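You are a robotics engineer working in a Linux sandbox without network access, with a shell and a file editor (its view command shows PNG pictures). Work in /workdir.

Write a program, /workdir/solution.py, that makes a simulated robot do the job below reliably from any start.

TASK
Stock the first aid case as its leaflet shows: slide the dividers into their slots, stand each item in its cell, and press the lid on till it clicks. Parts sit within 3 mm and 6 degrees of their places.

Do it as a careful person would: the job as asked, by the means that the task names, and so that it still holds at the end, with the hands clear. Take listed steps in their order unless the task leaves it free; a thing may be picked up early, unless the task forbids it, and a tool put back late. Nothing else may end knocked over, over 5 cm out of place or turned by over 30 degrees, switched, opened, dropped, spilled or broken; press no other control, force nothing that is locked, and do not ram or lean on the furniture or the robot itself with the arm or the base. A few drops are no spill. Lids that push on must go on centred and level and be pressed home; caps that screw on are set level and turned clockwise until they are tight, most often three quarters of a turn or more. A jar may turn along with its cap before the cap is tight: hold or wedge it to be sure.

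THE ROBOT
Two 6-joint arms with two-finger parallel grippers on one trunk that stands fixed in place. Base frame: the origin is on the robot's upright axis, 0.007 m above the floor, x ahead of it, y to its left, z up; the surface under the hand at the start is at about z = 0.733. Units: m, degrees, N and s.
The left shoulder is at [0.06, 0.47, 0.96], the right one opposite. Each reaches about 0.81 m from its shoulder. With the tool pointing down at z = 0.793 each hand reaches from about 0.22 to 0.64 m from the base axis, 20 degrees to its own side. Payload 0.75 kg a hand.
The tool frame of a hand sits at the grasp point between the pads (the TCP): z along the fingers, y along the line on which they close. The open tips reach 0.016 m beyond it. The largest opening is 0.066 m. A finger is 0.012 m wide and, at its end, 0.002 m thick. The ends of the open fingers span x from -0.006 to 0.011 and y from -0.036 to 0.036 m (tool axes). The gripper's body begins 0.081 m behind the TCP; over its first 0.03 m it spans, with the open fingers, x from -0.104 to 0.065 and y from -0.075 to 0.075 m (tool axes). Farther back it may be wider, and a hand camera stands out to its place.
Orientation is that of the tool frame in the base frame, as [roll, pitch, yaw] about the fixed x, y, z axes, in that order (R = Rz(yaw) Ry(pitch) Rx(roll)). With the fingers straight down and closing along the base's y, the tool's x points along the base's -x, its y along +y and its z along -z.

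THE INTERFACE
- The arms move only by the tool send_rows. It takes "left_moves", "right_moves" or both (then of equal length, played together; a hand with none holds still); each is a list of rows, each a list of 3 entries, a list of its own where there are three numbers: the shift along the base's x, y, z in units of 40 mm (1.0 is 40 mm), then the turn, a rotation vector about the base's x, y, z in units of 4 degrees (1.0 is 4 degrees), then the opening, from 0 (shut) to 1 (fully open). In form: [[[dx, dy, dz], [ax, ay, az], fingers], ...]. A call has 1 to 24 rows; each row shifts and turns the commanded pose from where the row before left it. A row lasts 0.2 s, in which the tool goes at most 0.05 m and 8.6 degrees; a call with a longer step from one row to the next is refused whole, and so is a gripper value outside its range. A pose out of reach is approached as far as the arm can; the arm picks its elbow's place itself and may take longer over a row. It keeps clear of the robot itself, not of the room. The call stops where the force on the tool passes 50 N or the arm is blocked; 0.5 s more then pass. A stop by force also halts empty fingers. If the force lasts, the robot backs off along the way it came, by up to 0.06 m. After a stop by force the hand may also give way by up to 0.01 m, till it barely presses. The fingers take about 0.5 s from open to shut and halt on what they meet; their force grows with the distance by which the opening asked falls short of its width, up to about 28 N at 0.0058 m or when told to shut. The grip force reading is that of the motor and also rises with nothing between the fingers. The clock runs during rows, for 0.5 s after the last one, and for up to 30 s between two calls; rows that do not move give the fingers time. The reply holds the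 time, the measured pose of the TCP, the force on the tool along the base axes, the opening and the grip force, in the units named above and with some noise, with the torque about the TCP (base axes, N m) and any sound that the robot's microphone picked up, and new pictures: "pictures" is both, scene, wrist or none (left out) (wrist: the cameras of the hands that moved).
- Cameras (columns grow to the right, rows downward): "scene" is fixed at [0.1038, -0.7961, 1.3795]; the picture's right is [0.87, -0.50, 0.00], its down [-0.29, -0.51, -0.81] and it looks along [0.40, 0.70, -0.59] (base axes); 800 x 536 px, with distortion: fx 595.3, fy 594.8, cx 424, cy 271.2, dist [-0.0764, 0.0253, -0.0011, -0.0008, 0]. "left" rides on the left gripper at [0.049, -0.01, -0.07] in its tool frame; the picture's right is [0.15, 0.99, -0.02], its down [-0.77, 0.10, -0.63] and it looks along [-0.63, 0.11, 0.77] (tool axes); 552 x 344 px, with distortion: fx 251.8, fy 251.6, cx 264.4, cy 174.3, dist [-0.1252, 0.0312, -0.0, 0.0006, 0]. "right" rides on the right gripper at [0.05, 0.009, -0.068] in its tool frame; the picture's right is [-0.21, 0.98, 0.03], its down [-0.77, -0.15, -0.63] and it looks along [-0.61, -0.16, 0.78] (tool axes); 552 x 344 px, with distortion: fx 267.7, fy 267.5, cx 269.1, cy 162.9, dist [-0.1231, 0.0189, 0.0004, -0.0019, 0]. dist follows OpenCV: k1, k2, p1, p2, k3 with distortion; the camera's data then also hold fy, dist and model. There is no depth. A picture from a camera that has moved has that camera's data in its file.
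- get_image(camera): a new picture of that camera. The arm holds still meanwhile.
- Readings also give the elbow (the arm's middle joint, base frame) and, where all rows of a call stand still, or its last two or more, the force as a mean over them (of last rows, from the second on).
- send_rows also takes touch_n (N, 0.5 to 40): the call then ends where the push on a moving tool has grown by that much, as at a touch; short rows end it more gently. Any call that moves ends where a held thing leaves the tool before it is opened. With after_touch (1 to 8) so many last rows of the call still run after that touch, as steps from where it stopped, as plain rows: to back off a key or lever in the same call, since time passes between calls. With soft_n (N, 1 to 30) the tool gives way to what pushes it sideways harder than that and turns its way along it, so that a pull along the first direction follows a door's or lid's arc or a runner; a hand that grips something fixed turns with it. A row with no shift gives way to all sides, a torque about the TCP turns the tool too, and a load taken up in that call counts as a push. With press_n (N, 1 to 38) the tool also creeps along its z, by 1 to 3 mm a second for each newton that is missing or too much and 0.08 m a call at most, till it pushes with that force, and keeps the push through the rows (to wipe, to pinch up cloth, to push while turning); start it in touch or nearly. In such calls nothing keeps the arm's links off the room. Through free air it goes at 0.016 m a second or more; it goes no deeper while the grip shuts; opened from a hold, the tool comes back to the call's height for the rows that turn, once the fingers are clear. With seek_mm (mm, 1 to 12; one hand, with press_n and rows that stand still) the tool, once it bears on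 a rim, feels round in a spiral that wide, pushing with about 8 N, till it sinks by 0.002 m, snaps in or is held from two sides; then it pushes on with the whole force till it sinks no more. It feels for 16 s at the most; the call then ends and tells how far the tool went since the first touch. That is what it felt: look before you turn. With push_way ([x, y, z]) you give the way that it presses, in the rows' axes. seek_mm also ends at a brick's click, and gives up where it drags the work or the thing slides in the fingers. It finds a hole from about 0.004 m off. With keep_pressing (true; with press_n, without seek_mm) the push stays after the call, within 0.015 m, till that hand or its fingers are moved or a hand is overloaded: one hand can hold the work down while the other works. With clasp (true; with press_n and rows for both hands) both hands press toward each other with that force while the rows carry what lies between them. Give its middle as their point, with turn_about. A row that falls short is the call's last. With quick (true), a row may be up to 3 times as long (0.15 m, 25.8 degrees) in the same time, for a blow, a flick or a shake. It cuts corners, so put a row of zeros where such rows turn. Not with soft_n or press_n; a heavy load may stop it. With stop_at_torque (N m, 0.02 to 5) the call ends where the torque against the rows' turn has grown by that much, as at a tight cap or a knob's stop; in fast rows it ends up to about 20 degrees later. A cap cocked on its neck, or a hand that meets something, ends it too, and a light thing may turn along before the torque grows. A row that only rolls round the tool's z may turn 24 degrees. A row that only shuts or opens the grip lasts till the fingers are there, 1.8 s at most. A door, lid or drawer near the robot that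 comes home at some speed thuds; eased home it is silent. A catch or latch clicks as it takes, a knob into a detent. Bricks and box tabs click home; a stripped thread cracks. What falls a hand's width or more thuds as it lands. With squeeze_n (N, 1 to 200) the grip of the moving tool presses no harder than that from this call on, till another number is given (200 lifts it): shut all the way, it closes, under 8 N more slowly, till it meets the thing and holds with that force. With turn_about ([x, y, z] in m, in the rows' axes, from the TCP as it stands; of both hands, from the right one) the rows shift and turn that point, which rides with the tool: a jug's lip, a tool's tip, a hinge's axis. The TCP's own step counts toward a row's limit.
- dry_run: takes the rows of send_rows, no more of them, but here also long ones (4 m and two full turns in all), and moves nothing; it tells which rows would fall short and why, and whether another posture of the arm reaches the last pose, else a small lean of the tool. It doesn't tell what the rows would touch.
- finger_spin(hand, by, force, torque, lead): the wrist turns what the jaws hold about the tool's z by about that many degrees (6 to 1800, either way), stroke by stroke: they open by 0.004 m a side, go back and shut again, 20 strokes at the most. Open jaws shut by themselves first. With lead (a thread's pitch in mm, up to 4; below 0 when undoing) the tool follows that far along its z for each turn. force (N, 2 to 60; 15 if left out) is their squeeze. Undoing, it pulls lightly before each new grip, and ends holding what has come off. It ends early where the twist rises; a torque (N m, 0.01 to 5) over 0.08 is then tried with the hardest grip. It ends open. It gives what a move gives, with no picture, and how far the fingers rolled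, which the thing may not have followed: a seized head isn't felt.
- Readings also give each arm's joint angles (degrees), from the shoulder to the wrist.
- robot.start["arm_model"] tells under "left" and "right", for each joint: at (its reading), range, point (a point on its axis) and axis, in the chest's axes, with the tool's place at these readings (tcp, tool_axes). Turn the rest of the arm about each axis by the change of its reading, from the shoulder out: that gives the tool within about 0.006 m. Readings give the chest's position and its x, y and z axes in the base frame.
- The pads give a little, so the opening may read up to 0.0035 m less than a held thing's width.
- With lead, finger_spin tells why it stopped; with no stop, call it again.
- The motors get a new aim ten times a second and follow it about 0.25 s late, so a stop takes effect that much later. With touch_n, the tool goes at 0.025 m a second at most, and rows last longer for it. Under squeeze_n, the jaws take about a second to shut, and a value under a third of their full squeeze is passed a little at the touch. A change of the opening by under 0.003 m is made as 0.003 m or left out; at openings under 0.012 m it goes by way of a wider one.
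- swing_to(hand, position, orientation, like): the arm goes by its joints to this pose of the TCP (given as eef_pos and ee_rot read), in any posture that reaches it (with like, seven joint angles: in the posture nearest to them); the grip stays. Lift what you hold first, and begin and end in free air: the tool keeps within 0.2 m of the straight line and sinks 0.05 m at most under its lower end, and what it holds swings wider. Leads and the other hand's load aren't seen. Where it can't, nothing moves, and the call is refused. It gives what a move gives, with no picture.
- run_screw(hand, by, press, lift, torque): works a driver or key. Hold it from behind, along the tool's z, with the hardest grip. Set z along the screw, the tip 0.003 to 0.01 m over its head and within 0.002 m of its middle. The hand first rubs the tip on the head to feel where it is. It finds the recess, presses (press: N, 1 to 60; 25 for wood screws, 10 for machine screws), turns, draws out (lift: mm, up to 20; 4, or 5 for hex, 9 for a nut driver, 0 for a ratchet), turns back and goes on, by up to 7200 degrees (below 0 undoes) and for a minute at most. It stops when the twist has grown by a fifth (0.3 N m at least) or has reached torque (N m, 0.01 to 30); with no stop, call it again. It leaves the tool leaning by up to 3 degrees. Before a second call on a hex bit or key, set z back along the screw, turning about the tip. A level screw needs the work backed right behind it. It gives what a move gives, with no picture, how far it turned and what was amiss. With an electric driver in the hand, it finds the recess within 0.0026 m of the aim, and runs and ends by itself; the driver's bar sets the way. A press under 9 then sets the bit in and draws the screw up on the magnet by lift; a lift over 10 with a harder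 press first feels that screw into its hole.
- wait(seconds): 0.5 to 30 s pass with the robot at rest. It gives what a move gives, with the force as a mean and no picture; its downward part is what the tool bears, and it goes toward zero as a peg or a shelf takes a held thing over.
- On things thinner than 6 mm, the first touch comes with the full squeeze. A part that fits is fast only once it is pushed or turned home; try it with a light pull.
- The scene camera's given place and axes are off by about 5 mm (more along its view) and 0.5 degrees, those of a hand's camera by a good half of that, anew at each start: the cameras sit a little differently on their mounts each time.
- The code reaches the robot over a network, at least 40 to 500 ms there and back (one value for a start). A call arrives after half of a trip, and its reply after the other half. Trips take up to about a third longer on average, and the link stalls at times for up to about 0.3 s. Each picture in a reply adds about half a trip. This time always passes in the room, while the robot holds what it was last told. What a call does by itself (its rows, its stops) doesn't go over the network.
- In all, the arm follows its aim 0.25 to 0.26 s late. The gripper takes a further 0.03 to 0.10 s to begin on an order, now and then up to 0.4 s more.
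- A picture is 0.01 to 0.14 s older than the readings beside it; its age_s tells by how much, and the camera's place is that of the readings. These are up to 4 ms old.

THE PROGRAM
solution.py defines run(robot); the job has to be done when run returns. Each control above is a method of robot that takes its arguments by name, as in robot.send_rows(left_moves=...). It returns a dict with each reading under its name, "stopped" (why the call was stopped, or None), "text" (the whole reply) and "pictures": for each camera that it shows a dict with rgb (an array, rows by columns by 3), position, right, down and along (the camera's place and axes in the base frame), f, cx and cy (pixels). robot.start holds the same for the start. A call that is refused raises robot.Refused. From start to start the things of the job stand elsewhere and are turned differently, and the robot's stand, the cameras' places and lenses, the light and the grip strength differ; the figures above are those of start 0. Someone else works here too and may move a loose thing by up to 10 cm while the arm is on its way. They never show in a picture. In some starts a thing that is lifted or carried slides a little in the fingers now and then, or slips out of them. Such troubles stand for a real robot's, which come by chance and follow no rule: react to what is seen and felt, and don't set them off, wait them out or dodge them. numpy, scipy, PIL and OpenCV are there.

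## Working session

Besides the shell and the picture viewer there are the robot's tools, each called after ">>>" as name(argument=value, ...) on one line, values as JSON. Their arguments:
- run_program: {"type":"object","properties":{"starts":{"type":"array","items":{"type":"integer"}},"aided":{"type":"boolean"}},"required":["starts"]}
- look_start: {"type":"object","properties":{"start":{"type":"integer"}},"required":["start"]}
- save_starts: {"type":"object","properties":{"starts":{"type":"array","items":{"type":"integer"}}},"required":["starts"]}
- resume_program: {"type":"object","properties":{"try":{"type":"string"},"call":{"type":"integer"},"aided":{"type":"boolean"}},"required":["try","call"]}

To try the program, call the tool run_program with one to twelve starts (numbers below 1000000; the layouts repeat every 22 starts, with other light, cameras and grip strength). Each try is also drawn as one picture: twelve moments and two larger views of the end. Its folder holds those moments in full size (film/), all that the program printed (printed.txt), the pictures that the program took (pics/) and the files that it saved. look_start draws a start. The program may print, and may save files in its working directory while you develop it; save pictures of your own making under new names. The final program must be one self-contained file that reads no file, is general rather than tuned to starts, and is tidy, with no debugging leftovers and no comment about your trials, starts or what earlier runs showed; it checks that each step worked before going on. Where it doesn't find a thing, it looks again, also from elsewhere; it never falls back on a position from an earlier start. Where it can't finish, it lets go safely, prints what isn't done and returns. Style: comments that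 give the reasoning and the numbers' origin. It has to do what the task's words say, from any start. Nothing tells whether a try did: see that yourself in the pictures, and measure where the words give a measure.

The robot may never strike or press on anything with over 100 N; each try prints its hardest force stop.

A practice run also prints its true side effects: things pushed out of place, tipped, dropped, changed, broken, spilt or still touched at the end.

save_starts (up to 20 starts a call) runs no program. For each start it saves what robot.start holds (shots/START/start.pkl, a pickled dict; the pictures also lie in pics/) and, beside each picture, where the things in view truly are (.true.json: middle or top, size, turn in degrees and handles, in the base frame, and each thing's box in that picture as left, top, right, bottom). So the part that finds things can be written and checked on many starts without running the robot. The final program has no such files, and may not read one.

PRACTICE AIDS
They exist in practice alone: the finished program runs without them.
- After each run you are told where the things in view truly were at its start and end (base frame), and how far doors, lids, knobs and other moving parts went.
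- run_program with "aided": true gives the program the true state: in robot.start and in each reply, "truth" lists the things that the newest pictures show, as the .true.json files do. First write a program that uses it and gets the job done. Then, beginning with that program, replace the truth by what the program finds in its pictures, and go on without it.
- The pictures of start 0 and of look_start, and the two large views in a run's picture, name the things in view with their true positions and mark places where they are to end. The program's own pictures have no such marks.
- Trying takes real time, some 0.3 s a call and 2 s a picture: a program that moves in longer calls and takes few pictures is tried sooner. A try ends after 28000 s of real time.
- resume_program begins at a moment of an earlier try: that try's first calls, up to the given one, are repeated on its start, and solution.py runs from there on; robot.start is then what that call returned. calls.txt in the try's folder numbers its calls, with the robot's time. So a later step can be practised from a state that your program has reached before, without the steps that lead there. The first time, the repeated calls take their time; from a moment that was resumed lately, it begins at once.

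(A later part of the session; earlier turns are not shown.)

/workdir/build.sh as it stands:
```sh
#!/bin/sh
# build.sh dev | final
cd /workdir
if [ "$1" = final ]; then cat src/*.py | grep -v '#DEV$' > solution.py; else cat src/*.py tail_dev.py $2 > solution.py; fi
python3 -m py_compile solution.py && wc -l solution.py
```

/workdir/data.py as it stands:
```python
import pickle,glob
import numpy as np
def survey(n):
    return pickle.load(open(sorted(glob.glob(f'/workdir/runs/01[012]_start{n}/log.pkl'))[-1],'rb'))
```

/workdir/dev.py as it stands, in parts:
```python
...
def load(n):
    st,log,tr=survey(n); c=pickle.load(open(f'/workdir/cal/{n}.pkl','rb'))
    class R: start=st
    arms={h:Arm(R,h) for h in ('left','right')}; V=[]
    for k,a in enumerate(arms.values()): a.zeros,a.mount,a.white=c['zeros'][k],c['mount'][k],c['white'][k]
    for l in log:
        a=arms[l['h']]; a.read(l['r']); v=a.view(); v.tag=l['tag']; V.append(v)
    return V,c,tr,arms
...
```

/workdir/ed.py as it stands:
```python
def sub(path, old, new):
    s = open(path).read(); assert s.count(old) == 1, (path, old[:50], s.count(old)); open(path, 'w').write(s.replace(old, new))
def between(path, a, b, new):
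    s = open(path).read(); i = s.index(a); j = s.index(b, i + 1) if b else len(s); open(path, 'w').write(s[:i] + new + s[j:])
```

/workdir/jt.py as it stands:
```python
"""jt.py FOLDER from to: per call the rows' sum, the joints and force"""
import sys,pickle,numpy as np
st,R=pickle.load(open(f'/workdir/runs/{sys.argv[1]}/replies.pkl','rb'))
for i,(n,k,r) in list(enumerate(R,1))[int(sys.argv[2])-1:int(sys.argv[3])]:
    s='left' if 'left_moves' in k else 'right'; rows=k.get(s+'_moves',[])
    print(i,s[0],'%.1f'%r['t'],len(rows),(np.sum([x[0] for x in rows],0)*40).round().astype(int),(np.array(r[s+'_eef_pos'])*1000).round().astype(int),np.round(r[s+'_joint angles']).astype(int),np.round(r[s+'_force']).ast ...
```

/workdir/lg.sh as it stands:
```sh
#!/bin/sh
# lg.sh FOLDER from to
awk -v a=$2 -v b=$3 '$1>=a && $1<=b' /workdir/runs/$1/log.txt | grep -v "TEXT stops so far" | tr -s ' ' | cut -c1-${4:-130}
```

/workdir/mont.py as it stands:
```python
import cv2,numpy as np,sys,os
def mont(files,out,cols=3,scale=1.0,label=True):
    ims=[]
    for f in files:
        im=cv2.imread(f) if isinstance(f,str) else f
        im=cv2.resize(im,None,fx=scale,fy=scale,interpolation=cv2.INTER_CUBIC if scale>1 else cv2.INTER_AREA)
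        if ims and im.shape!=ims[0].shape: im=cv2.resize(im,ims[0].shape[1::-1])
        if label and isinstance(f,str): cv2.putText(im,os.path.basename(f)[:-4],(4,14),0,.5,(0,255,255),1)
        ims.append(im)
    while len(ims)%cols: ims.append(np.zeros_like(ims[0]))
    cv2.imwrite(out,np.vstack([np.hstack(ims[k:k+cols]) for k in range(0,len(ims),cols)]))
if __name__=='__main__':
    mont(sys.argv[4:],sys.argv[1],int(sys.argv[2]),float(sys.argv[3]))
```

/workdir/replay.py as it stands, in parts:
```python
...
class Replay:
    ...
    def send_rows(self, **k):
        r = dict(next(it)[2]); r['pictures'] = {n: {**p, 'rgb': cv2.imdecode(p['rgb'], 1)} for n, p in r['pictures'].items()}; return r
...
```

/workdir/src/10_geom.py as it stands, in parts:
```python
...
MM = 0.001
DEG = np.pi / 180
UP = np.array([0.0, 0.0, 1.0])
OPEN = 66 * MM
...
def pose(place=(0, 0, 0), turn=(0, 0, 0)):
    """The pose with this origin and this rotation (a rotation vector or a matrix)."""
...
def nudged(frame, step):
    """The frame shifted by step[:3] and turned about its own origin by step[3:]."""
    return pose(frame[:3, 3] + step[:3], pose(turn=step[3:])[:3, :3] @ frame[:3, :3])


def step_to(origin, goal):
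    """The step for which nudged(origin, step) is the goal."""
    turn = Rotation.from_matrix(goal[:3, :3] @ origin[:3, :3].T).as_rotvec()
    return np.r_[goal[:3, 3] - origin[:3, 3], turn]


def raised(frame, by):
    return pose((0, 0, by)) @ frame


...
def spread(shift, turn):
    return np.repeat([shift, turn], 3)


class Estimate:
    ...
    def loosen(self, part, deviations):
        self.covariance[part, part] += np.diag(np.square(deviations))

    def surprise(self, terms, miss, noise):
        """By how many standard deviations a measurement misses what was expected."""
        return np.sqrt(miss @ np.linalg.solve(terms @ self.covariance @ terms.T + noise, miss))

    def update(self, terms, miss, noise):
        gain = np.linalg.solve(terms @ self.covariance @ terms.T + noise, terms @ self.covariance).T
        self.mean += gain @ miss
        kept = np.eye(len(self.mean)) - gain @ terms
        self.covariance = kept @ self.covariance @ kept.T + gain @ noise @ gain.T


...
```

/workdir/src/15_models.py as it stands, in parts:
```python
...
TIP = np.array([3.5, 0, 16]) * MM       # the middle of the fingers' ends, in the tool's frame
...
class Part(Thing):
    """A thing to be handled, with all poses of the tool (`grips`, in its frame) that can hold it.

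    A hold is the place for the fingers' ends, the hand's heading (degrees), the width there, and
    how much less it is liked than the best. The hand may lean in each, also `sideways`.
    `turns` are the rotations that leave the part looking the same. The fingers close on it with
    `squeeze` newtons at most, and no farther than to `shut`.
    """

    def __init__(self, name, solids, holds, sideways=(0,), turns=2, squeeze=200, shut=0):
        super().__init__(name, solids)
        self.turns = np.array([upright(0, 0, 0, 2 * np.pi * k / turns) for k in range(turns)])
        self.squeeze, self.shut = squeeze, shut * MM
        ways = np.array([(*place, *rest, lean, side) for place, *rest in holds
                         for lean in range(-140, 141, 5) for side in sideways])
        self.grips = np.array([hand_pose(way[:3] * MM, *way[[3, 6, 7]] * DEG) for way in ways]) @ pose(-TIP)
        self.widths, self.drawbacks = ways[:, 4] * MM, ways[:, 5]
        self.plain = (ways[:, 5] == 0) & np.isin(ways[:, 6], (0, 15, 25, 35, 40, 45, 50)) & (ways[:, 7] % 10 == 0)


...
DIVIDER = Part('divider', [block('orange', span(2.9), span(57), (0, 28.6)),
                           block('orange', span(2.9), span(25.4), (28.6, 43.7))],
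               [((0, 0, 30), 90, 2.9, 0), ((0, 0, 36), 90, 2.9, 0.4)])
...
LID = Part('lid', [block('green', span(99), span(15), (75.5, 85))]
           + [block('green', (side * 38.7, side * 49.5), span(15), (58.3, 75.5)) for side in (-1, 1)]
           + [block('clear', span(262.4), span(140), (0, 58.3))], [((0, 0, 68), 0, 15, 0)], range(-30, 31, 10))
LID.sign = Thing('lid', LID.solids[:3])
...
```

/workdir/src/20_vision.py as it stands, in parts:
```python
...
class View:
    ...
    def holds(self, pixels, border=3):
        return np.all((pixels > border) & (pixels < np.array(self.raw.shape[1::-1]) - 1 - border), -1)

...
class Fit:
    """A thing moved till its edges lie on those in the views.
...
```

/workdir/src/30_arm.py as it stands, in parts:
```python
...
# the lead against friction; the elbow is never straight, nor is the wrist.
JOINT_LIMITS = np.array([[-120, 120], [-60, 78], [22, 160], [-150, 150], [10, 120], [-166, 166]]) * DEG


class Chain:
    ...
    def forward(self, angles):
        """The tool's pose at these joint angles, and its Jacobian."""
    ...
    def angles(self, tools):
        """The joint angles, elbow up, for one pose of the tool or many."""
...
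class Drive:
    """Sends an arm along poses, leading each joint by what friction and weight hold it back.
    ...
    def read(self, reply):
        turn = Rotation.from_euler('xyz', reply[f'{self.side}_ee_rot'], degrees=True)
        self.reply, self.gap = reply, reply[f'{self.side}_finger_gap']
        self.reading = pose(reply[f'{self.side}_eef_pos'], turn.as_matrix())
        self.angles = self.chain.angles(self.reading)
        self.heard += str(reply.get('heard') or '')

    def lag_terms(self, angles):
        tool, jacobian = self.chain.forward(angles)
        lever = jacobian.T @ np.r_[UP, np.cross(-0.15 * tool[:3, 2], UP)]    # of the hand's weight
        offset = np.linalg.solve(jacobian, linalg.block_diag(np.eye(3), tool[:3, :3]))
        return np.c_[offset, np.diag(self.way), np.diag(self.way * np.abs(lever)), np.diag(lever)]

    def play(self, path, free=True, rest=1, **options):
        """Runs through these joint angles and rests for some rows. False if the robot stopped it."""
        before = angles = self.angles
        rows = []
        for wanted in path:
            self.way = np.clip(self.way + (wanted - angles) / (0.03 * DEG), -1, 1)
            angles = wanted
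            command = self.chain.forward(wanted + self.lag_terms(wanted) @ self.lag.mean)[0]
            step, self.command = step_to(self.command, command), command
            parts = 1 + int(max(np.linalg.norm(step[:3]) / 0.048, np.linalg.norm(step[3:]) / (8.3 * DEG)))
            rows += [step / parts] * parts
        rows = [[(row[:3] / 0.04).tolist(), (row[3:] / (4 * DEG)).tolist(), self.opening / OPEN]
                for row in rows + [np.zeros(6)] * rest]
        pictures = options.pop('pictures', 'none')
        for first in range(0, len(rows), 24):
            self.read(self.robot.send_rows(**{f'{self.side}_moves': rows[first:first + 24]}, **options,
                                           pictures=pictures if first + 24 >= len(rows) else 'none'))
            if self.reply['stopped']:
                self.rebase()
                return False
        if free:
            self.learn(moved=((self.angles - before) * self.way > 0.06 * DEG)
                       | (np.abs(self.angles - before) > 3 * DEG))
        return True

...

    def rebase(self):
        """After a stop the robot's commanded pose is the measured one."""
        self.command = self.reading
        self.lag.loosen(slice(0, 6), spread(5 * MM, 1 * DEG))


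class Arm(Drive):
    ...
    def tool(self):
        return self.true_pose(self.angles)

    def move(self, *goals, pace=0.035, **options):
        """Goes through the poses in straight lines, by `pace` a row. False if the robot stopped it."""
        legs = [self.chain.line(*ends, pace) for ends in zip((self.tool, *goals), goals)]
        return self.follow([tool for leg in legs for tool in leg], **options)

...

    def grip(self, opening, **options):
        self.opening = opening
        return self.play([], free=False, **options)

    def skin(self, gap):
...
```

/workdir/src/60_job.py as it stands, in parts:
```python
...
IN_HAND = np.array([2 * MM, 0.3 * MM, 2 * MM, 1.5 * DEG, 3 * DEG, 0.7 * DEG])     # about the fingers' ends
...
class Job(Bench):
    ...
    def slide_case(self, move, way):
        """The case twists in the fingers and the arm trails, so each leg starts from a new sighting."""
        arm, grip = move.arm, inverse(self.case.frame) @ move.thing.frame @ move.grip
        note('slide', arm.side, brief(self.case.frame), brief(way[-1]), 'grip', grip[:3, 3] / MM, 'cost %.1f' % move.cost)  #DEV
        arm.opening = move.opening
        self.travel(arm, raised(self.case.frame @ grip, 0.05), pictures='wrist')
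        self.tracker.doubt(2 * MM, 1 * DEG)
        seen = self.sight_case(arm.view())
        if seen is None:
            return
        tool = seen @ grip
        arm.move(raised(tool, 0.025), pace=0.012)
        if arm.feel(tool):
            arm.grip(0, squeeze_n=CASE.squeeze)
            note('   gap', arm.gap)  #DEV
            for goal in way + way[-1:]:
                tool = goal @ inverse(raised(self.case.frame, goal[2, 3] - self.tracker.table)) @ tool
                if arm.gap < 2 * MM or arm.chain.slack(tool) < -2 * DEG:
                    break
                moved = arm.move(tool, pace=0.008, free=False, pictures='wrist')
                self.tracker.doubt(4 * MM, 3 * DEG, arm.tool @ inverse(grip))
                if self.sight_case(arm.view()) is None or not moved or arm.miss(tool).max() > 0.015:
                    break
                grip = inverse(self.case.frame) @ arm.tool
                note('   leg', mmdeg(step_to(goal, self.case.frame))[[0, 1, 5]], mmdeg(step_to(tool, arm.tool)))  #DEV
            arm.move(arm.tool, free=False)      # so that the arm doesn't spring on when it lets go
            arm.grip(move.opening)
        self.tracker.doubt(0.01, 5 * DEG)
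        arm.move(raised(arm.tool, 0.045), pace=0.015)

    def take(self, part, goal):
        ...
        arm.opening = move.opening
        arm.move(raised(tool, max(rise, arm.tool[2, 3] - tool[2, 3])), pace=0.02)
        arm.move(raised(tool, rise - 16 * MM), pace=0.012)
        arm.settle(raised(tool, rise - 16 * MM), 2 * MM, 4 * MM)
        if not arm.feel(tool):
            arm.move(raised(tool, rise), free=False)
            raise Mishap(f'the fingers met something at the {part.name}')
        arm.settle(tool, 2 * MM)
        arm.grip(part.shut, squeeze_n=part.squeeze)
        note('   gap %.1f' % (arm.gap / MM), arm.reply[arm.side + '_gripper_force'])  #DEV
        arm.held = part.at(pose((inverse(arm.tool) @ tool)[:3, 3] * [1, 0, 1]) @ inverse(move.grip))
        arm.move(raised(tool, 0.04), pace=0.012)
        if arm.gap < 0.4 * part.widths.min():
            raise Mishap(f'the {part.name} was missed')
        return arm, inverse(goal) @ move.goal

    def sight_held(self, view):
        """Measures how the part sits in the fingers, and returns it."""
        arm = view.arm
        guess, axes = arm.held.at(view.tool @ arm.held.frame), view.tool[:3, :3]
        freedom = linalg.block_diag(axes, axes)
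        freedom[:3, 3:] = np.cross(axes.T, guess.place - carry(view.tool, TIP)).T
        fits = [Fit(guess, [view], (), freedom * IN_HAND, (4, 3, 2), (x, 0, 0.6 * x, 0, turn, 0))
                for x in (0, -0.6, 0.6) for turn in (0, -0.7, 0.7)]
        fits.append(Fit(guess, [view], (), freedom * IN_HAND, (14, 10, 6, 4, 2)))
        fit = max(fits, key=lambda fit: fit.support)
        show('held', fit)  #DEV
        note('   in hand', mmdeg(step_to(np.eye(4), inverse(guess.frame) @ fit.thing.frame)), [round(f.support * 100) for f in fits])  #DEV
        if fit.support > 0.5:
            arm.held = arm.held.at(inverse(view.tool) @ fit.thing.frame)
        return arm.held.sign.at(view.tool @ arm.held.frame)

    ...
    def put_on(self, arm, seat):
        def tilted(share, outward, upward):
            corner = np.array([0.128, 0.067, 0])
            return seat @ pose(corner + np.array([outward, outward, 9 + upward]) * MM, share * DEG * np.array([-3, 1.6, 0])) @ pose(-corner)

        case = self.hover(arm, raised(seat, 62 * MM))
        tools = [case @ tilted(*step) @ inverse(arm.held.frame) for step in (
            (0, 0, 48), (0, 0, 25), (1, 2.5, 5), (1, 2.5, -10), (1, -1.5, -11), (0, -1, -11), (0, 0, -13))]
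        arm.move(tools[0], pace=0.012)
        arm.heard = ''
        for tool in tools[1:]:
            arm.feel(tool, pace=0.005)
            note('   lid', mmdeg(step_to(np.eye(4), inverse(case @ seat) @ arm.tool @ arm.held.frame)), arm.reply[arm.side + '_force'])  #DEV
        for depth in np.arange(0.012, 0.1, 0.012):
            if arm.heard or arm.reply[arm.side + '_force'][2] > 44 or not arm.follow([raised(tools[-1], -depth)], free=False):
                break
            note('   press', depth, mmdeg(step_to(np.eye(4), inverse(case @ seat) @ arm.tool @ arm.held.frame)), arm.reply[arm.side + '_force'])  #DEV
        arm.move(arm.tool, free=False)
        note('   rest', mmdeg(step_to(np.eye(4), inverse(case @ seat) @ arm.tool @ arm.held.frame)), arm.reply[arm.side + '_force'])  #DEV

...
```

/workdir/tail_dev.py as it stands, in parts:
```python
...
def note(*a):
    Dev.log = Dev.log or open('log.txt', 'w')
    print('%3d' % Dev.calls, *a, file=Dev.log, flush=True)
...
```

View /workdir/v/a.png

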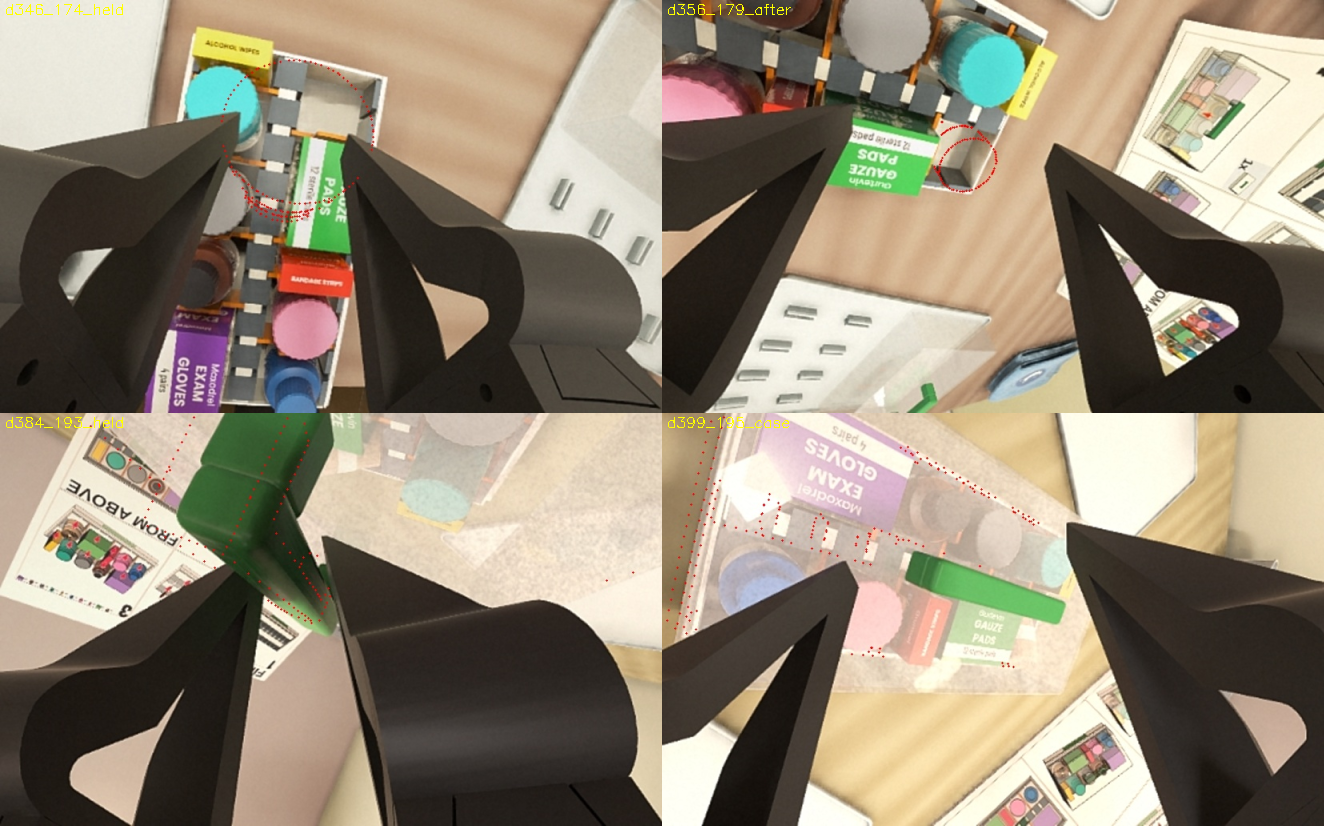

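```bash
cd /workdir && python3 jt.py 021_start9 337 346;  ./lg.sh 021_start9 336 345
```

```text
337 l 843.8 14 [-53  35  25] [405   8 878] [ 57  50   0  47 -10  80  -1] [ 12 -19  -3] 65.9 
338 l 849.1 21 [ 19 178 -20] [423 184 879] [24 33  0 85 37 77 61] [ 2 -1  4] 65.9 
339 l 850.5 3 [-4 -7 14] [418 180 880] [24 33  0 85 37 76 62] [14 -6 -3] 54.2 
340 l 852.6 7 [ -1   1 -62] [418 179 830] [24 38  0 87 39 71 58] [2 0 4] 54.2 
341 l 854.3 5 [  0   0 -20] [419 179 810] [24 40  0 87 39 69 56] [2 0 4] 54.2 
342 l 856.2 1 [0 0 0] [419 179 808] [24 40  0 87 39 69 56] [-1  1  4] 31.7 
343 l 858.1 6 [ 4 -2 56] [419 179 850] [24 36  0 86 38 74 59] [ 1  0 -6] 34.9 
344 l 864.0 24 [ 15 -76  56] [436 104 916] [ 41  36   0  65   8  78 -10] [-9  8  0] 34.9 
345 l 869.5 24 [ 26 -87  -7] [466  15 912] [  55   41    0   60  -24   59 -110] [0 0 3] 34.9 
346 l 871.1 5 [  3  -7 -15] [468   8 897] [  56   42    0   63  -28   54 -117] [ 0 -2  3] 34.9 
337 fit case (423.3 14.0 747.1 y-9.8 t0.3) s0.74 c0.91 n223
337 surprise 1.1 (423.3 14.0 747.1 y-9.8 t0.2) s0.74
337 fit after (453.3 -26.5 752.4 y-9.9 t0.4) s0.93 c0.62 n152
337 SEAT gauze pad box [-1. 0.2 -0.6 0.5 -0.1 -0.1] s0.93
337 truth gauze pad box [ 37. -35.6 35. ] tilt 0 yaw 0 mine [ 36.4 -35.1 34.4] tilt 0.5 yaw -0.1
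337 CHECKPOINT 2 cpu 90
337 take elastic bandage left (398.3 174.6 750.0 y46.9 t0.0) cost 3.5 tip [ 0. 0. 43.] axis [-57.4 0. -81.9]
338 fit before (404.7 172.4 748.5 y46.9 t0.1) s0.76 c0.99 n82
338 shift [ 6.4 -2.3 -1.5 0. 0.1 0.1]
341 feel [ 0.6 0.3 0.3 0.1 -0.3 0. ]
342 gap 31.7 0.6
```

```bash
cd /workdir && export OMP_NUM_THREADS=1
cat > t_k.py <<'E'
from dev import *
for fo,side in (('021_start21','right'),('021_start9','left'),('021_start9','right'),('018_start0','left')):
    st,R=pickle.load(open(f'/workdir/runs/{fo}/replies.pkl','rb'))
    class Rb: start=st
    d=Drive(Rb,side); cmd=d.reading; X=[];Y=[];L=[]
    for n,k,r in R:
        if side+'_moves' not in k: continue
        for row in k[side+'_moves']: cmd=nudged(cmd,np.r_[np.array(row[0])*.04,np.array(row[1])*4*DEG])
        d.read(r); J=d.chain.forward(d.angles)[1]
        X.append(d.chain.angles(cmd)-d.angles); Y.append(-J.T@np.r_[r[side+'_force'],r[side+'_torque']]); L.append(d.lag_terms(d.angles))
    X,Y,L=map(np.array,(X,Y,L)); out=[]
    for j in range(6):
        A=np.c_[Y[:,j],L[:,j,:6],L[:,j,18+j],np.ones(len(X))]; c=np.linalg.lstsq(A,X[:,j],rcond=1e-6)[0]; out.append('%.2f(%.2f, tau %.1f)'%(c[0]/DEG,np.std(X[:,j]-A@c)/DEG,Y[:,j].std()))
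    print(fo,side,*out)
    if side=='right':
        for i in range(-10,-4): print('   ',X[i]/DEG,Y[i])
E
python3 t_k.py 2>&1 | tail -20
```

```text
021_start21 right -0.02(0.13, tau 0.9) 0.24(0.71, tau 2.0) 0.14(0.42, tau 2.3) 0.54(0.29, tau 0.2) -0.03(0.35, tau 2.1) 0.58(0.37, tau 0.1)
    [-0.17 -1.72  4.12 -0.66 -3.88  2.27] [ 2.93 -0.3  -3.11  0.03 -4.18  0.09]
    [-0.03 -1.31  4.   -0.26 -3.51  2.08] [-2.12  6.07  5.19  0.58  2.86  0.06]
    [-0.25 -0.86  4.62 -0.27 -4.88  3.05] [ 1.77  5.29 -0.44  0.61 -4.27  0.11]
    [-0.39  0.51  4.63  0.03 -5.23  2.92] [ 0.49 11.62  3.14  1.44 -3.61  0.08]
    [-0.19 -1.93  4.8  -0.77 -4.42  2.25] [ 1.37  1.1  -1.48  0.49 -2.59  0.01]
    [-0.2  -1.95  4.84 -0.82 -4.35  2.27] [-0.44  1.83  1.25  0.25  0.34 -0.01]
021_start9 left 0.05(0.13, tau 0.5) 0.25(0.62, tau 1.8) 0.09(0.47, tau 2.3) 0.27(0.19, tau 0.2) 0.01(0.37, tau 1.7) 5.02(0.30, tau 0.1)
021_start9 right 0.07(0.17, tau 0.4) 0.19(0.56, tau 1.8) 0.12(0.39, tau 2.1) 0.34(0.16, tau 0.1) -0.02(0.34, tau 1.6) 5.20(0.31, tau 0.1)
    [-0.11  1.9  -5.05 -0.03  1.97 -0.06] [-0.49  6.06  3.98 -0.23  1.06 -0.  ]
    [ 0.06  0.22 -4.65  0.23  2.9   0.2 ] [-0.3   1.42  5.14 -0.07  5.12  0.03]
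    [-0.02 -0.41 -2.21  0.4   1.21 -0.15] [-0.28  1.7   4.65  0.02  3.51  0.02]
    [ 0.07  1.82 -3.68  0.1   1.87 -0.08] [ 0.31  0.59 -2.68  0.12 -3.34  0.03]
    [ 0.23  2.55 -2.34 -0.1   0.77 -0.12] [-0.16 11.26  5.29 -0.36 -0.47 -0.08]
    [ 0.11  1.18 -2.45  0.13  1.46 -0.12] [ 0.42  6.28  3.92 -0.03  0.92 -0.11]
018_start0 left 0.14(0.15, tau 0.4) 0.25(0.51, tau 1.8) 0.15(0.33, tau 2.2) 0.07(0.16, tau 0.1) -0.02(0.28, tau 1.5) 2.72(0.29, tau 0.0)
```

```bash
cd /workdir && export OMP_NUM_THREADS=1 && python3 - <<'E'
from ed import *
a='src/30_arm.py'
between(a,"    def play(self","    def rebase(",'''    def play(self, path, free=True, stride=0.048, **options):
        """Runs through these joint angles, by `stride` a row at most. False if it doesn't get through.

        A move that isn't `free` may meet something, so nothing is learned from it.
        """
        before = angles = self.angles
        steps = []
        for wanted in np.clip(np.reshape(path, (-1, 6)), *JOINT_LIMITS.T):
            self.way = np.clip(self.way + (wanted - angles) / (0.03 * DEG), -1, 1)
            angles = wanted
            command = self.chain.forward(wanted + self.lag_terms(wanted) @ self.lag.mean)[0]
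            step, self.command = step_to(self.command, command), command
            parts = 1 + int(max(np.linalg.norm(step[:3]) / stride, np.linalg.norm(step[3:]) / (8.3 * DEG)))
            steps += [step / parts] * parts
        # A last row at rest lets the arm arrive before the picture is taken.
        rows = [[(step[:3] / 0.04).tolist(), (step[3:] / (4 * DEG)).tolist(), self.opening / OPEN]
                for step in steps + [np.zeros(6)]]
        pictures = options.pop('pictures', 'none')
        while rows:
            batch, rows, began = rows[:24], rows[24:], self.reply['t']
            self.read(self.robot.send_rows(**{f'{self.side}_moves': batch}, **options,
                                           pictures='none' if rows else pictures))
            # A row that is out of reach ends the call without a word.
            left = self.command[:3, 3] - 0.04 * np.sum([row[0] for row in rows], 0) - self.reading[:3, 3]
            short = self.reply['t'] - began < 0.2 * len(batch) or free and np.linalg.norm(left - self.lag.mean[:3]) > 0.05
            if self.reply['stopped'] or short:
                note('SHORT', left / MM, self.angles / DEG)  #DEV
                self.rebase()
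                return False
        if free:
            self.learn(moved=((self.angles - before) * self.way > 0.06 * DEG)
                       | (np.abs(self.angles - before) > 3 * DEG))
        return True

    def learn(self, moved):
        """Each call ends some 0.6 mm and 0.2 degrees off; a joint that stuck tells little."""
        terms = self.lag_terms(self.angles)
        noise = terms[:, :6] @ np.diag(spread(0.6 * MM, 0.2 * DEG) ** 2) @ terms[:, :6].T
        noise += np.diag(np.where(moved, 0.1, [.15, .8, .4, .2, .2, .2]) * DEG) ** 2
        miss = self.chain.angles(self.command) - self.angles - terms @ self.lag.mean
        self.lag.loosen(slice(0, 6), spread(0.1 * MM, 0.02 * DEG))
        if self.lag.surprise(terms, miss, noise) > 9: note('LAG %.0f' % self.lag.surprise(terms, miss, noise), miss / DEG, self.angles / DEG)  #DEV
        if self.lag.surprise(terms, miss, noise) > 12:      # not friction: the commanded pose has jumped
            self.lag.loosen(slice(0, 6), spread(3 * MM, 0.7 * DEG))
        else:
            self.lag.update(terms, miss, noise)

''')
sub(a,"        self.heard += str","        self.force = np.array(reply[f'{self.side}_force'])\n        self.heard += str")
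sub(a,"    def grip(self, opening, **options):\n        self.opening = opening\n        return self.play([], free=False, **options)\n",
'''    def press(self, forces, until):
        """Pushes straight down with each of these forces in turn, till the condition holds."""
        angles = self.angles.copy()
        for force in forces:
            angles += SOFTNESS * (self.chain.forward(self.angles)[1][:3].T @ (self.force - force * UP))
            if until() or not self.play(angles, free=False, stride=4 * MM):
                break
            note('   press', force, self.force, self.tool[:3, 3] / MM)  #DEV
        self.relax()

    def relax(self):
        """Takes off the push, so that the arm doesn't spring on when it lets go."""
        self.way = np.zeros(6)
        self.play(self.angles, free=False, stride=0.01)

    def grip(self, opening, **options):
        self.opening = opening
        return self.play([], free=False, **options)
''')
sub(a,"[10, 120], [-166, 166]]) * DEG\n","[10, 120], [-166, 166]]) * DEG\nSOFTNESS = np.array([0.15, 0.2, 0.17, 0.3, 0.3, 0]) * DEG     # by how much a joint gives for each N m\n")
m='src/15_models.py'
sub(m,"A hold is the place for the fingers' ends,","A hold is the place that the fingers' ends pass by `depth`,")
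sub(m,"sideways=(0,), turns=2,","sideways=(0,), depth=0, turns=2,")
sub(m,"for way in ways]) @ pose(-TIP)","for way in ways])\n        self.grips = self.grips @ pose(depth * MM * UP - TIP)")
sub(m,"[((0, 0, 68), 0, 15, 0)], range(-30, 31, 10))","[((0, 0, 80), 0, 15, 0)], range(-30, 31, 10), 12)")
sub(m,"shut=34","shut=27")
j='src/60_job.py'
between(j,"        for depth in np.arange(0.012","        note('   rest'","        arm.press((12, 22, 30, 36, 41, 45, 46), until=lambda: arm.heard)\n")
sub(j,"            arm.move(arm.tool, free=False)      # so that the arm doesn't spring on when it lets go\n","            arm.relax()\n")
sub(j,"moved = arm.move(tool, pace=0.008, free=False,","moved = arm.move(tool, pace=0.008, free=False, stride=5 * MM,")
sub(j,"        arm.grip(part.shut, squeeze_n=part.squeeze)\n","        if part is DIVIDER:\n            arm.grip(part.shut, squeeze_n=5)\n        arm.grip(part.shut, squeeze_n=part.squeeze)\n")
sub(j,"        arm.move(raised(tool, 0.04), pace=0.012)\n","        if part is DIVIDER:\n            arm.move(raised(arm.tool, 0.014), pace=0.004, stride=2 * MM)\n        arm.move(raised(tool, 0.04), pace=0.012)\n")
sub(j,"        fits = [Fit(guess, [view], (), freedom * IN_HAND, (4, 3, 2)","        if arm.held.name == LID.name:\n            freedom *= [1, 5, 1, 3, 1, 1]\n        fits = [Fit(guess, [view], (), freedom * IN_HAND, (4, 3, 2)")
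E
./build.sh dev
```

```text
1733 solution.py
```

>>> run_program(starts=[1,12,60,61,62,63,64,69], aided=true)

```text
start 1: the program ran to its end; ended at 1128 s after 454 calls; force stops 0; side effects: none; picture: runs/022_start1/film.png
truly, at the start (base frame, m): first aid case middle [0.57, 0.122, 0.762], turned -92.0 degrees; case divider middle [0.451, -0.14, 0.77], turned 96.0 degrees; case divider middle [0.449, -0.166, 0.77], turned 86.0 degrees; case divider middle [0.461, -0.231, 0.77], turned 91.0 degrees; case divider middle [0.454, -0.275, 0.77], turned 107.0 degrees; case divider middle [0.497, -0.115, 0.77], turned 76.0 degrees; case divider middle [0.525, -0.19, 0.77], turned 96.0 degrees; case divider middle [0.517, -0.25, 0.77], turned 99.0 degrees; case divider middle [0.509, -0.313, 0.77], turned 77.0 degrees; eye wash bottle middle [0.414, 0.307, 0.782], turned 93.0 degrees; burn gel jar middle [0.464, 0.512, 0.776], turned 8.0 degrees; bandage strip box middle [0.59, 0.335, 0.781], turned 110.0 degrees; gauze pad box middle [0.579, 0.403, 0.777], turned -169.0 degrees; elastic bandage middle [0.48, 0.444, 0.775]; exam glove box middle [0.551, 0.527, 0.779], turned 168.0 degrees; iodine bottle middle [0.483, 0.375, 0.783], turned 132.0 degrees
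truly, at the end (base frame, m): first aid case middle [0.457, 0.078, 0.762], turned -40.0 degrees; case divider middle [0.435, 0.052, 0.772], turned 140.0 degrees; case divider middle [0.492, 0.004, 0.772], turned 140.0 degrees; case divider middle [0.441, 0.137, 0.772], turned 140.0 degrees; case divider middle [0.416, 0.068, 0.772], turned 140.0 degrees; case divider middle [0.518, 0.073, 0.772], turned 140.0 degrees; case divider middle [0.479, 0.105, 0.772], turned 140.0 degrees; case divider middle [0.556, 0.042, 0.772], turned 140.0 degrees; burn gel jar middle [0.397, 0.083, 0.778], turned 3.0 degrees; bandage strip box middle [0.425, 0.06, 0.783], turned 140.0 degrees; gauze pad box middle [0.463, 0.028, 0.779], turned 140.0 degrees; elastic bandage middle [0.511, -0.013, 0.777]; iodine bottle middle [0.459, 0.123, 0.785], turned 118.0 degrees; cotton ball jar middle [0.499, 0.089, 0.778], turned 16.0 degrees; cold spray can middle [0.536, 0.058, 0.786], turned 35.0 degrees; alcohol wipe box middle [0.566, 0.034, 0.78], turned 140.0 degrees
Not done: the case is lost.
calls 454 cpu 80

start 12: the program ran to its end; ended at 401 s after 132 calls; force stops 0; side effects: none; picture: runs/022_start12/film.png
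truly, at the start (base frame, m): first aid case middle [0.533, 0.135, 0.767], turned -82.0 degrees; case divider middle [0.4, -0.086, 0.775], turned 91.0 degrees; case divider middle [0.4, -0.137, 0.775], turned 93.0 degrees; case divider middle [0.395, -0.205, 0.775], turned 96.0 degrees; case divider middle [0.393, -0.263, 0.775], turned 99.0 degrees; case divider middle [0.454, -0.073, 0.775], turned 87.0 degrees; case divider middle [0.477, -0.157, 0.775], turned 92.0 degrees; case divider middle [0.474, -0.237, 0.775], turned 72.0 degrees; case divider middle [0.456, -0.297, 0.775], turned 83.0 degrees; eye wash bottle middle [0.434, 0.376, 0.787], turned -127.0 degrees; burn gel jar middle [0.465, 0.523, 0.781], turned 114.0 degrees; bandage strip box middle [0.543, 0.363, 0.786], turned -102.0 degrees; gauze pad box middle [0.529, 0.544, 0.782], turned 144.0 degrees; elastic bandage middle [0.368, 0.33, 0.781]; exam glove box middle [0.526, 0.43, 0.784], turned 102.0 degrees; iodine bottle middle [0.433, 0.478, 0.788], turned 38.0 degrees
truly, at the end (base frame, m): first aid case middle [0.431, 0.102, 0.767], turned -32.0 degrees; case divider middle [0.407, 0.158, 0.777], turned 148.0 degrees; case divider middle [0.492, 0.105, 0.777], turned 148.0 degrees; case divider middle [0.395, -0.205, 0.775], turned 96.0 degrees; case divider middle [0.393, -0.263, 0.775], turned 98.0 degrees; case divider middle [0.449, 0.131, 0.777], turned 148.0 degrees; case divider middle [0.534, 0.079, 0.777], turned 148.0 degrees; case divider middle [0.349, 0.113, 0.777], turned 147.0 degrees; case divider middle [0.456, -0.296, 0.775], turned 83.0 degrees; eye wash bottle middle [0.434, 0.376, 0.787], turned -127.0 degrees; burn gel jar middle [0.465, 0.523, 0.781], turned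 114.0 degrees; bandage strip box middle [0.543, 0.363, 0.786], turned -102.0 degrees; gauze pad box middle [0.529, 0.544, 0.782], turned 144.0 degrees; elastic bandage middle [0.368, 0.33, 0.781]; exam glove box middle [0.526, 0.43, 0.784], turned 102.0 degrees; iodine bottle middle [0.433, 0.478, 0.788], turned 38.0 degrees
Not done: the case is lost.
calls 132 cpu 57

start 60: the program ran to its end; ended at 684 s after 262 calls; force stops 0; side effects: aid spray is still touched; picture: runs/022_start60/film.png
truly, at the start (base frame, m): first aid case middle [0.459, 0.116, 0.752], turned -80.0 degrees; case divider middle [0.368, -0.126, 0.759], turned 91.0 degrees; case divider middle [0.388, -0.234, 0.759], turned 109.0 degrees; case divider middle [0.399, -0.276, 0.759], turned 102.0 degrees; case divider middle [0.399, -0.323, 0.759], turned 108.0 degrees; case divider middle [0.437, -0.111, 0.759], turned 101.0 degrees; case divider middle [0.457, -0.22, 0.759], turned 91.0 degrees; case divider middle [0.459, -0.287, 0.759], turned 98.0 degrees; case divider middle [0.47, -0.34, 0.759], turned 101.0 degrees; eye wash bottle middle [0.361, 0.332, 0.771], turned 136.0 degrees; burn gel jar middle [0.256, 0.437, 0.765], turned -120.0 degrees; bandage strip box middle [0.445, 0.333, 0.77], turned -18.0 degrees; gauze pad box middle [0.406, 0.466, 0.766], turned 99.0 degrees; elastic bandage middle [0.345, 0.422, 0.764]; exam glove box middle [0.423, 0.393, 0.768], turned -168.0 degrees; iodine bottle middle [0.298, 0.363, 0.772], turned 55.0 degrees
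truly, at the end (base frame, m): first aid case middle [0.394, 0.061, 0.752], turned -39.0 degrees; case divider middle [0.352, 0.049, 0.761], turned 140.0 degrees; case divider middle [0.372, 0.034, 0.761], turned 141.0 degrees; case divider middle [0.43, -0.013, 0.761], turned 141.0 degrees; case divider middle [0.416, 0.088, 0.761], turned 141.0 degrees; case divider middle [0.455, 0.056, 0.761], turned 141.0 degrees; case divider middle [0.494, 0.024, 0.761], turned 141.0 degrees; case divider middle [0.314, 0.081, 0.761], turned 141.0 degrees; eye wash bottle middle [0.361, 0.332, 0.771], turned 136.0 degrees; burn gel jar middle [0.256, 0.437, 0.765], turned -120.0 degrees; bandage strip box middle [0.445, 0.333, 0.77], turned -18.0 degrees; gauze pad box middle [0.406, 0.466, 0.766], turned 99.0 degrees; elastic bandage middle [0.345, 0.422, 0.764]; exam glove box middle [0.348, 0.144, 0.77], turned 140.0 degrees; iodine bottle middle [0.397, 0.103, 0.774], turned 47.0 degrees; cotton ball jar middle [0.431, 0.072, 0.767], turned 109.0 degrees
Not done: the cold spray can does not go into its cell.
calls 262 cpu 73

start 61: the program ran to its end; ended at 1148 s after 395 calls; force stops 1, the hardest at 52 N; side effects: none; picture: runs/022_start61/film.png
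truly, at the start (base frame, m): first aid case middle [0.539, -0.001, 0.753], turned -96.0 degrees; case divider middle [0.404, -0.168, 0.761], turned 74.0 degrees; case divider middle [0.349, -0.241, 0.761], turned 74.0 degrees; case divider middle [0.342, -0.272, 0.761], turned 56.0 degrees; case divider middle [0.304, -0.369, 0.761], turned 63.0 degrees; case divider middle [0.451, -0.202, 0.761], turned 66.0 degrees; case divider middle [0.413, -0.273, 0.761], turned 71.0 degrees; case divider middle [0.399, -0.319, 0.761], turned 66.0 degrees; case divider middle [0.37, -0.367, 0.761], turned 67.0 degrees; eye wash bottle middle [0.434, 0.297, 0.773], turned -100.0 degrees; burn gel jar middle [0.534, 0.242, 0.767], turned 105.0 degrees; bandage strip box middle [0.589, 0.212, 0.772], turned 94.0 degrees; gauze pad box middle [0.595, 0.278, 0.768], turned -28.0 degrees; elastic bandage middle [0.516, 0.318, 0.767]; exam glove box middle [0.598, 0.367, 0.77], turned -135.0 degrees; iodine bottle middle [0.442, 0.388, 0.774], turned 49.0 degrees
truly, at the end (base frame, m): first aid case middle [0.445, 0.051, 0.753], turned -6.0 degrees; case divider middle [0.449, 0.087, 0.763], turned 174.0 degrees; case divider middle [0.442, 0.017, 0.763], turned 174.0 degrees; case divider middle [0.517, 0.01, 0.763], turned 174.0 degrees; case divider middle [0.417, 0.02, 0.763], turned 174.0 degrees; case divider middle [0.499, 0.082, 0.763], turned 174.0 degrees; case divider middle [0.548, 0.077, 0.763], turned 174.0 degrees; case divider middle [0.368, 0.025, 0.763], turned 174.0 degrees; eye wash bottle middle [0.342, 0.029, 0.775], turned -118.0 degrees; burn gel jar middle [0.393, 0.025, 0.769], turned 57.0 degrees; bandage strip box middle [0.43, 0.021, 0.776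], turned 174.0 degrees; gauze pad box middle [0.48, 0.016, 0.77], turned -6.0 degrees; elastic bandage middle [0.54, 0.004, 0.768]; exam glove box middle [0.362, 0.097, 0.772], turned 174.0 degrees; iodine bottle middle [0.424, 0.089, 0.776], turned 47.0 degrees; cotton ball jar middle [0.471, 0.084, 0.769], turned 167.0 degrees
calls 395 cpu 75

start 62: the program ran to its end; ended at 293 s after 69 calls; force stops 0; side effects: none; picture: runs/022_start62/film.png
truly, at the start (base frame, m): first aid case middle [0.498, 0.106, 0.767], turned -62.0 degrees; case divider middle [0.379, -0.151, 0.775], turned 102.0 degrees; case divider middle [0.403, -0.209, 0.775], turned 129.0 degrees; case divider middle [0.427, -0.291, 0.775], turned 111.0 degrees; case divider middle [0.444, -0.333, 0.775], turned 117.0 degrees; case divider middle [0.452, -0.155, 0.775], turned 119.0 degrees; case divider middle [0.459, -0.232, 0.775], turned 103.0 degrees; case divider middle [0.463, -0.258, 0.775], turned 98.0 degrees; case divider middle [0.524, -0.339, 0.775], turned 111.0 degrees; eye wash bottle middle [0.292, 0.314, 0.787], turned -23.0 degrees; burn gel jar middle [0.342, 0.498, 0.781], turned -1.0 degrees; bandage strip box middle [0.462, 0.318, 0.786], turned 46.0 degrees; gauze pad box middle [0.416, 0.51, 0.782], turned -106.0 degrees; elastic bandage middle [0.296, 0.469, 0.78]; exam glove box middle [0.441, 0.404, 0.784], turned 110.0 degrees; iodine bottle middle [0.347, 0.422, 0.788], turned -82.0 degrees
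truly, at the end (base frame, m): first aid case middle [0.378, 0.028, 0.767], turned -57.0 degrees; case divider middle [0.379, -0.152, 0.775], turned 102.0 degrees; case divider middle [0.403, -0.21, 0.775], turned 129.0 degrees; case divider middle [0.428, -0.292, 0.775], turned 111.0 degrees; case divider middle [0.345, 0.012, 0.761], turned -115.0 degrees; case divider middle [0.452, -0.156, 0.775], turned 119.0 degrees; case divider middle [0.459, -0.233, 0.775], turned 103.0 degrees; case divider middle [0.463, -0.259, 0.775], turned 99.0 degrees; case divider middle [0.524, -0.339, 0.775], turned 111.0 degrees; eye wash bottle middle [0.292, 0.314, 0.787], turned -23.0 degrees; burn gel jar middle [0.342, 0.498, 0.781], turned -1.0 degrees; bandage strip box middle [0.462, 0.318, 0.786], turned 46.0 degrees; gauze pad box middle [0.416, 0.51, 0.782], turned -106.0 degrees; elastic bandage middle [0.296, 0.469, 0.78]; exam glove box middle [0.441, 0.404, 0.784], turned 110.0 degrees; iodine bottle middle [0.347, 0.422, 0.788], turned -82.0 degrees
Not done: the case is lost.
calls 69 cpu 53

start 63: the program ran to its end; ended at 914 s after 361 calls; force stops 0; side effects: aid gauze is still touched; picture: runs/022_start63/film.png
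truly, at the start (base frame, m): first aid case middle [0.494, 0.007, 0.752], turned -103.0 degrees; case divider middle [0.327, -0.185, 0.76], turned 82.0 degrees; case divider middle [0.304, -0.275, 0.76], turned 80.0 degrees; case divider middle [0.281, -0.335, 0.76], turned -93.0 degrees; case divider middle [0.28, -0.402, 0.76], turned 89.0 degrees; case divider middle [0.381, -0.224, 0.76], turned 92.0 degrees; case divider middle [0.379, -0.262, 0.76], turned 70.0 degrees; case divider middle [0.358, -0.319, 0.76], turned 103.0 degrees; case divider middle [0.368, -0.377, 0.76], turned 64.0 degrees; eye wash bottle middle [0.516, 0.419, 0.772], turned -37.0 degrees; burn gel jar middle [0.488, 0.332, 0.766], turned -74.0 degrees; bandage strip box middle [0.558, 0.193, 0.771], turned 82.0 degrees; gauze pad box middle [0.577, 0.266, 0.767], turned 62.0 degrees; elastic bandage middle [0.446, 0.415, 0.765]; exam glove box middle [0.599, 0.414, 0.769], turned -21.0 degrees; iodine bottle middle [0.508, 0.268, 0.773], turned -35.0 degrees
truly, at the end (base frame, m): first aid case middle [0.436, 0.045, 0.752], turned -13.0 degrees; case divider middle [0.444, 0.078, 0.762], turned 167.0 degrees; case divider middle [0.501, -0.007, 0.762], turned 167.0 degrees; case divider middle [0.493, 0.067, 0.762], turned 167.0 degrees; case divider middle [0.541, 0.056, 0.762], turned 167.0 degrees; case divider middle [0.355, 0.028, 0.762], turned 167.0 degrees; eye wash bottle middle [0.331, 0.032, 0.774], turned -64.0 degrees; burn gel jar middle [0.38, 0.021, 0.768], turned -103.0 degrees; bandage strip box middle [0.419, 0.016, 0.773], turned 167.0 degrees; gauze pad box middle [0.296, 0.48, 1.044], turned 180.0 degrees; elastic bandage middle [0.446, 0.415, 0.765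]; exam glove box middle [0.356, 0.098, 0.771], turned -12.0 degrees; iodine bottle middle [0.417, 0.085, 0.775], turned -34.0 degrees; cotton ball jar middle [0.471, 0.073, 0.768], turned -114.0 degrees; cold spray can middle [0.517, 0.064, 0.776], turned -44.0 degrees; alcohol wipe box middle [0.553, 0.054, 0.77], turned 167.0 degrees
Not done: the gauze pad box does not go into its cell.
calls 361 cpu 70

start 64: the program ran to its end; ended at 951 s after 391 calls; force stops 0; side effects: none; picture: runs/022_start64/film.png
truly, at the start (base frame, m): first aid case middle [0.505, 0.036, 0.761], turned -103.0 degrees; case divider middle [0.34, -0.186, 0.769], turned 89.0 degrees; case divider middle [0.33, -0.206, 0.769], turned 91.0 degrees; case divider middle [0.313, -0.309, 0.769], turned 71.0 degrees; case divider middle [0.312, -0.327, 0.769], turned 74.0 degrees; case divider middle [0.408, -0.18, 0.769], turned 83.0 degrees; case divider middle [0.404, -0.247, 0.769], turned 83.0 degrees; case divider middle [0.409, -0.284, 0.769], turned 93.0 degrees; case divider middle [0.374, -0.381, 0.769], turned 66.0 degrees; eye wash bottle middle [0.451, 0.457, 0.781], turned -174.0 degrees; burn gel jar middle [0.367, 0.352, 0.775], turned -12.0 degrees; bandage strip box middle [0.509, 0.266, 0.78], turned 91.0 degrees; gauze pad box middle [0.51, 0.347, 0.776], turned 42.0 degrees; elastic bandage middle [0.422, 0.31, 0.774]; exam glove box middle [0.519, 0.446, 0.778], turned -93.0 degrees; iodine bottle middle [0.427, 0.371, 0.782], turned -175.0 degrees
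truly, at the end (base frame, m): first aid case middle [0.422, 0.034, 0.761], turned -40.0 degrees; case divider middle [0.381, 0.023, 0.771], turned 140.0 degrees; case divider middle [0.342, 0.055, 0.771], turned 140.0 degrees; case divider middle [0.458, -0.041, 0.771], turned 141.0 degrees; case divider middle [0.4, 0.007, 0.771], turned 140.0 degrees; case divider middle [0.444, 0.06, 0.771], turned 140.0 degrees; case divider middle [0.522, -0.003, 0.771], turned 140.0 degrees; case divider middle [0.484, 0.029, 0.771], turned 141.0 degrees; eye wash bottle middle [0.321, 0.073, 0.783], turned 138.0 degrees; burn gel jar middle [0.363, 0.038, 0.777], turned -42.0 degrees; bandage strip box middle [0.391, 0.016, 0.782], turned 140.0 degrees; gauze pad box middle [0.428, -0.017, 0.778], turned -40.0 degrees; elastic bandage middle [0.428, 0.3, 0.774]; exam glove box middle [0.375, 0.12, 0.78], turned 141.0 degrees; iodine bottle middle [0.425, 0.077, 0.784], turned 71.0 degrees; cotton ball jar middle [0.461, 0.045, 0.777], turned -59.0 degrees
calls 391 cpu 81

start 69: the program ran to its end; ended at 717 s after 276 calls; force stops 0; side effects: aid gloves broken; picture: runs/022_start69/film.png
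truly, at the start (base frame, m): first aid case middle [0.529, -0.022, 0.752], turned -96.0 degrees; case divider middle [0.317, -0.186, 0.76], turned -114.0 degrees; case divider middle [0.324, -0.26, 0.76], turned 84.0 degrees; case divider middle [0.288, -0.316, 0.76], turned 72.0 degrees; case divider middle [0.288, -0.412, 0.76], turned 90.0 degrees; case divider middle [0.385, -0.241, 0.76], turned 64.0 degrees; case divider middle [0.362, -0.296, 0.76], turned 86.0 degrees; case divider middle [0.356, -0.323, 0.76], turned 82.0 degrees; case divider middle [0.349, -0.429, 0.76], turned 84.0 degrees; eye wash bottle middle [0.484, 0.331, 0.772], turned 137.0 degrees; burn gel jar middle [0.498, 0.217, 0.766], turned 123.0 degrees; bandage strip box middle [0.452, 0.187, 0.771], turned -98.0 degrees; gauze pad box middle [0.585, 0.349, 0.767], turned -8.0 degrees; elastic bandage middle [0.419, 0.377, 0.765]; exam glove box middle [0.58, 0.273, 0.769], turned -51.0 degrees; iodine bottle middle [0.52, 0.397, 0.773], turned 93.0 degrees
truly, at the end (base frame, m): first aid case middle [0.435, 0.05, 0.752], turned -12.0 degrees; case divider middle [0.393, 0.096, 0.762], turned -12.0 degrees; case divider middle [0.54, 0.064, 0.762], turned 168.0 degrees; case divider middle [0.491, 0.075, 0.762], turned 168.0 degrees; case divider middle [0.403, 0.021, 0.762], turned 168.0 degrees; case divider middle [0.442, 0.085, 0.762], turned 168.0 degrees; case divider middle [0.427, 0.017, 0.762], turned 168.0 degrees; case divider middle [0.501, 0.001, 0.762], turned 168.0 degrees; case divider middle [0.354, 0.031, 0.762], turned 168.0 degrees; eye wash bottle middle [0.484, 0.331, 0.772], turned 137.0 degrees; burn gel jar middle [0.498, 0.217, 0.766], turned 123.0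 degrees; bandage strip box middle [0.452, 0.187, 0.771], turned -98.0 degrees; gauze pad box middle [0.586, 0.349, 0.767], turned -8.0 degrees; elastic bandage middle [0.419, 0.377, 0.765]; exam glove box middle [0.354, 0.103, 0.771], turned -11.0 degrees; iodine bottle middle [0.416, 0.088, 0.775], turned 81.0 degrees
Not done: no grip takes the alcohol wipe box to its place.
calls 276 cpu 77
```

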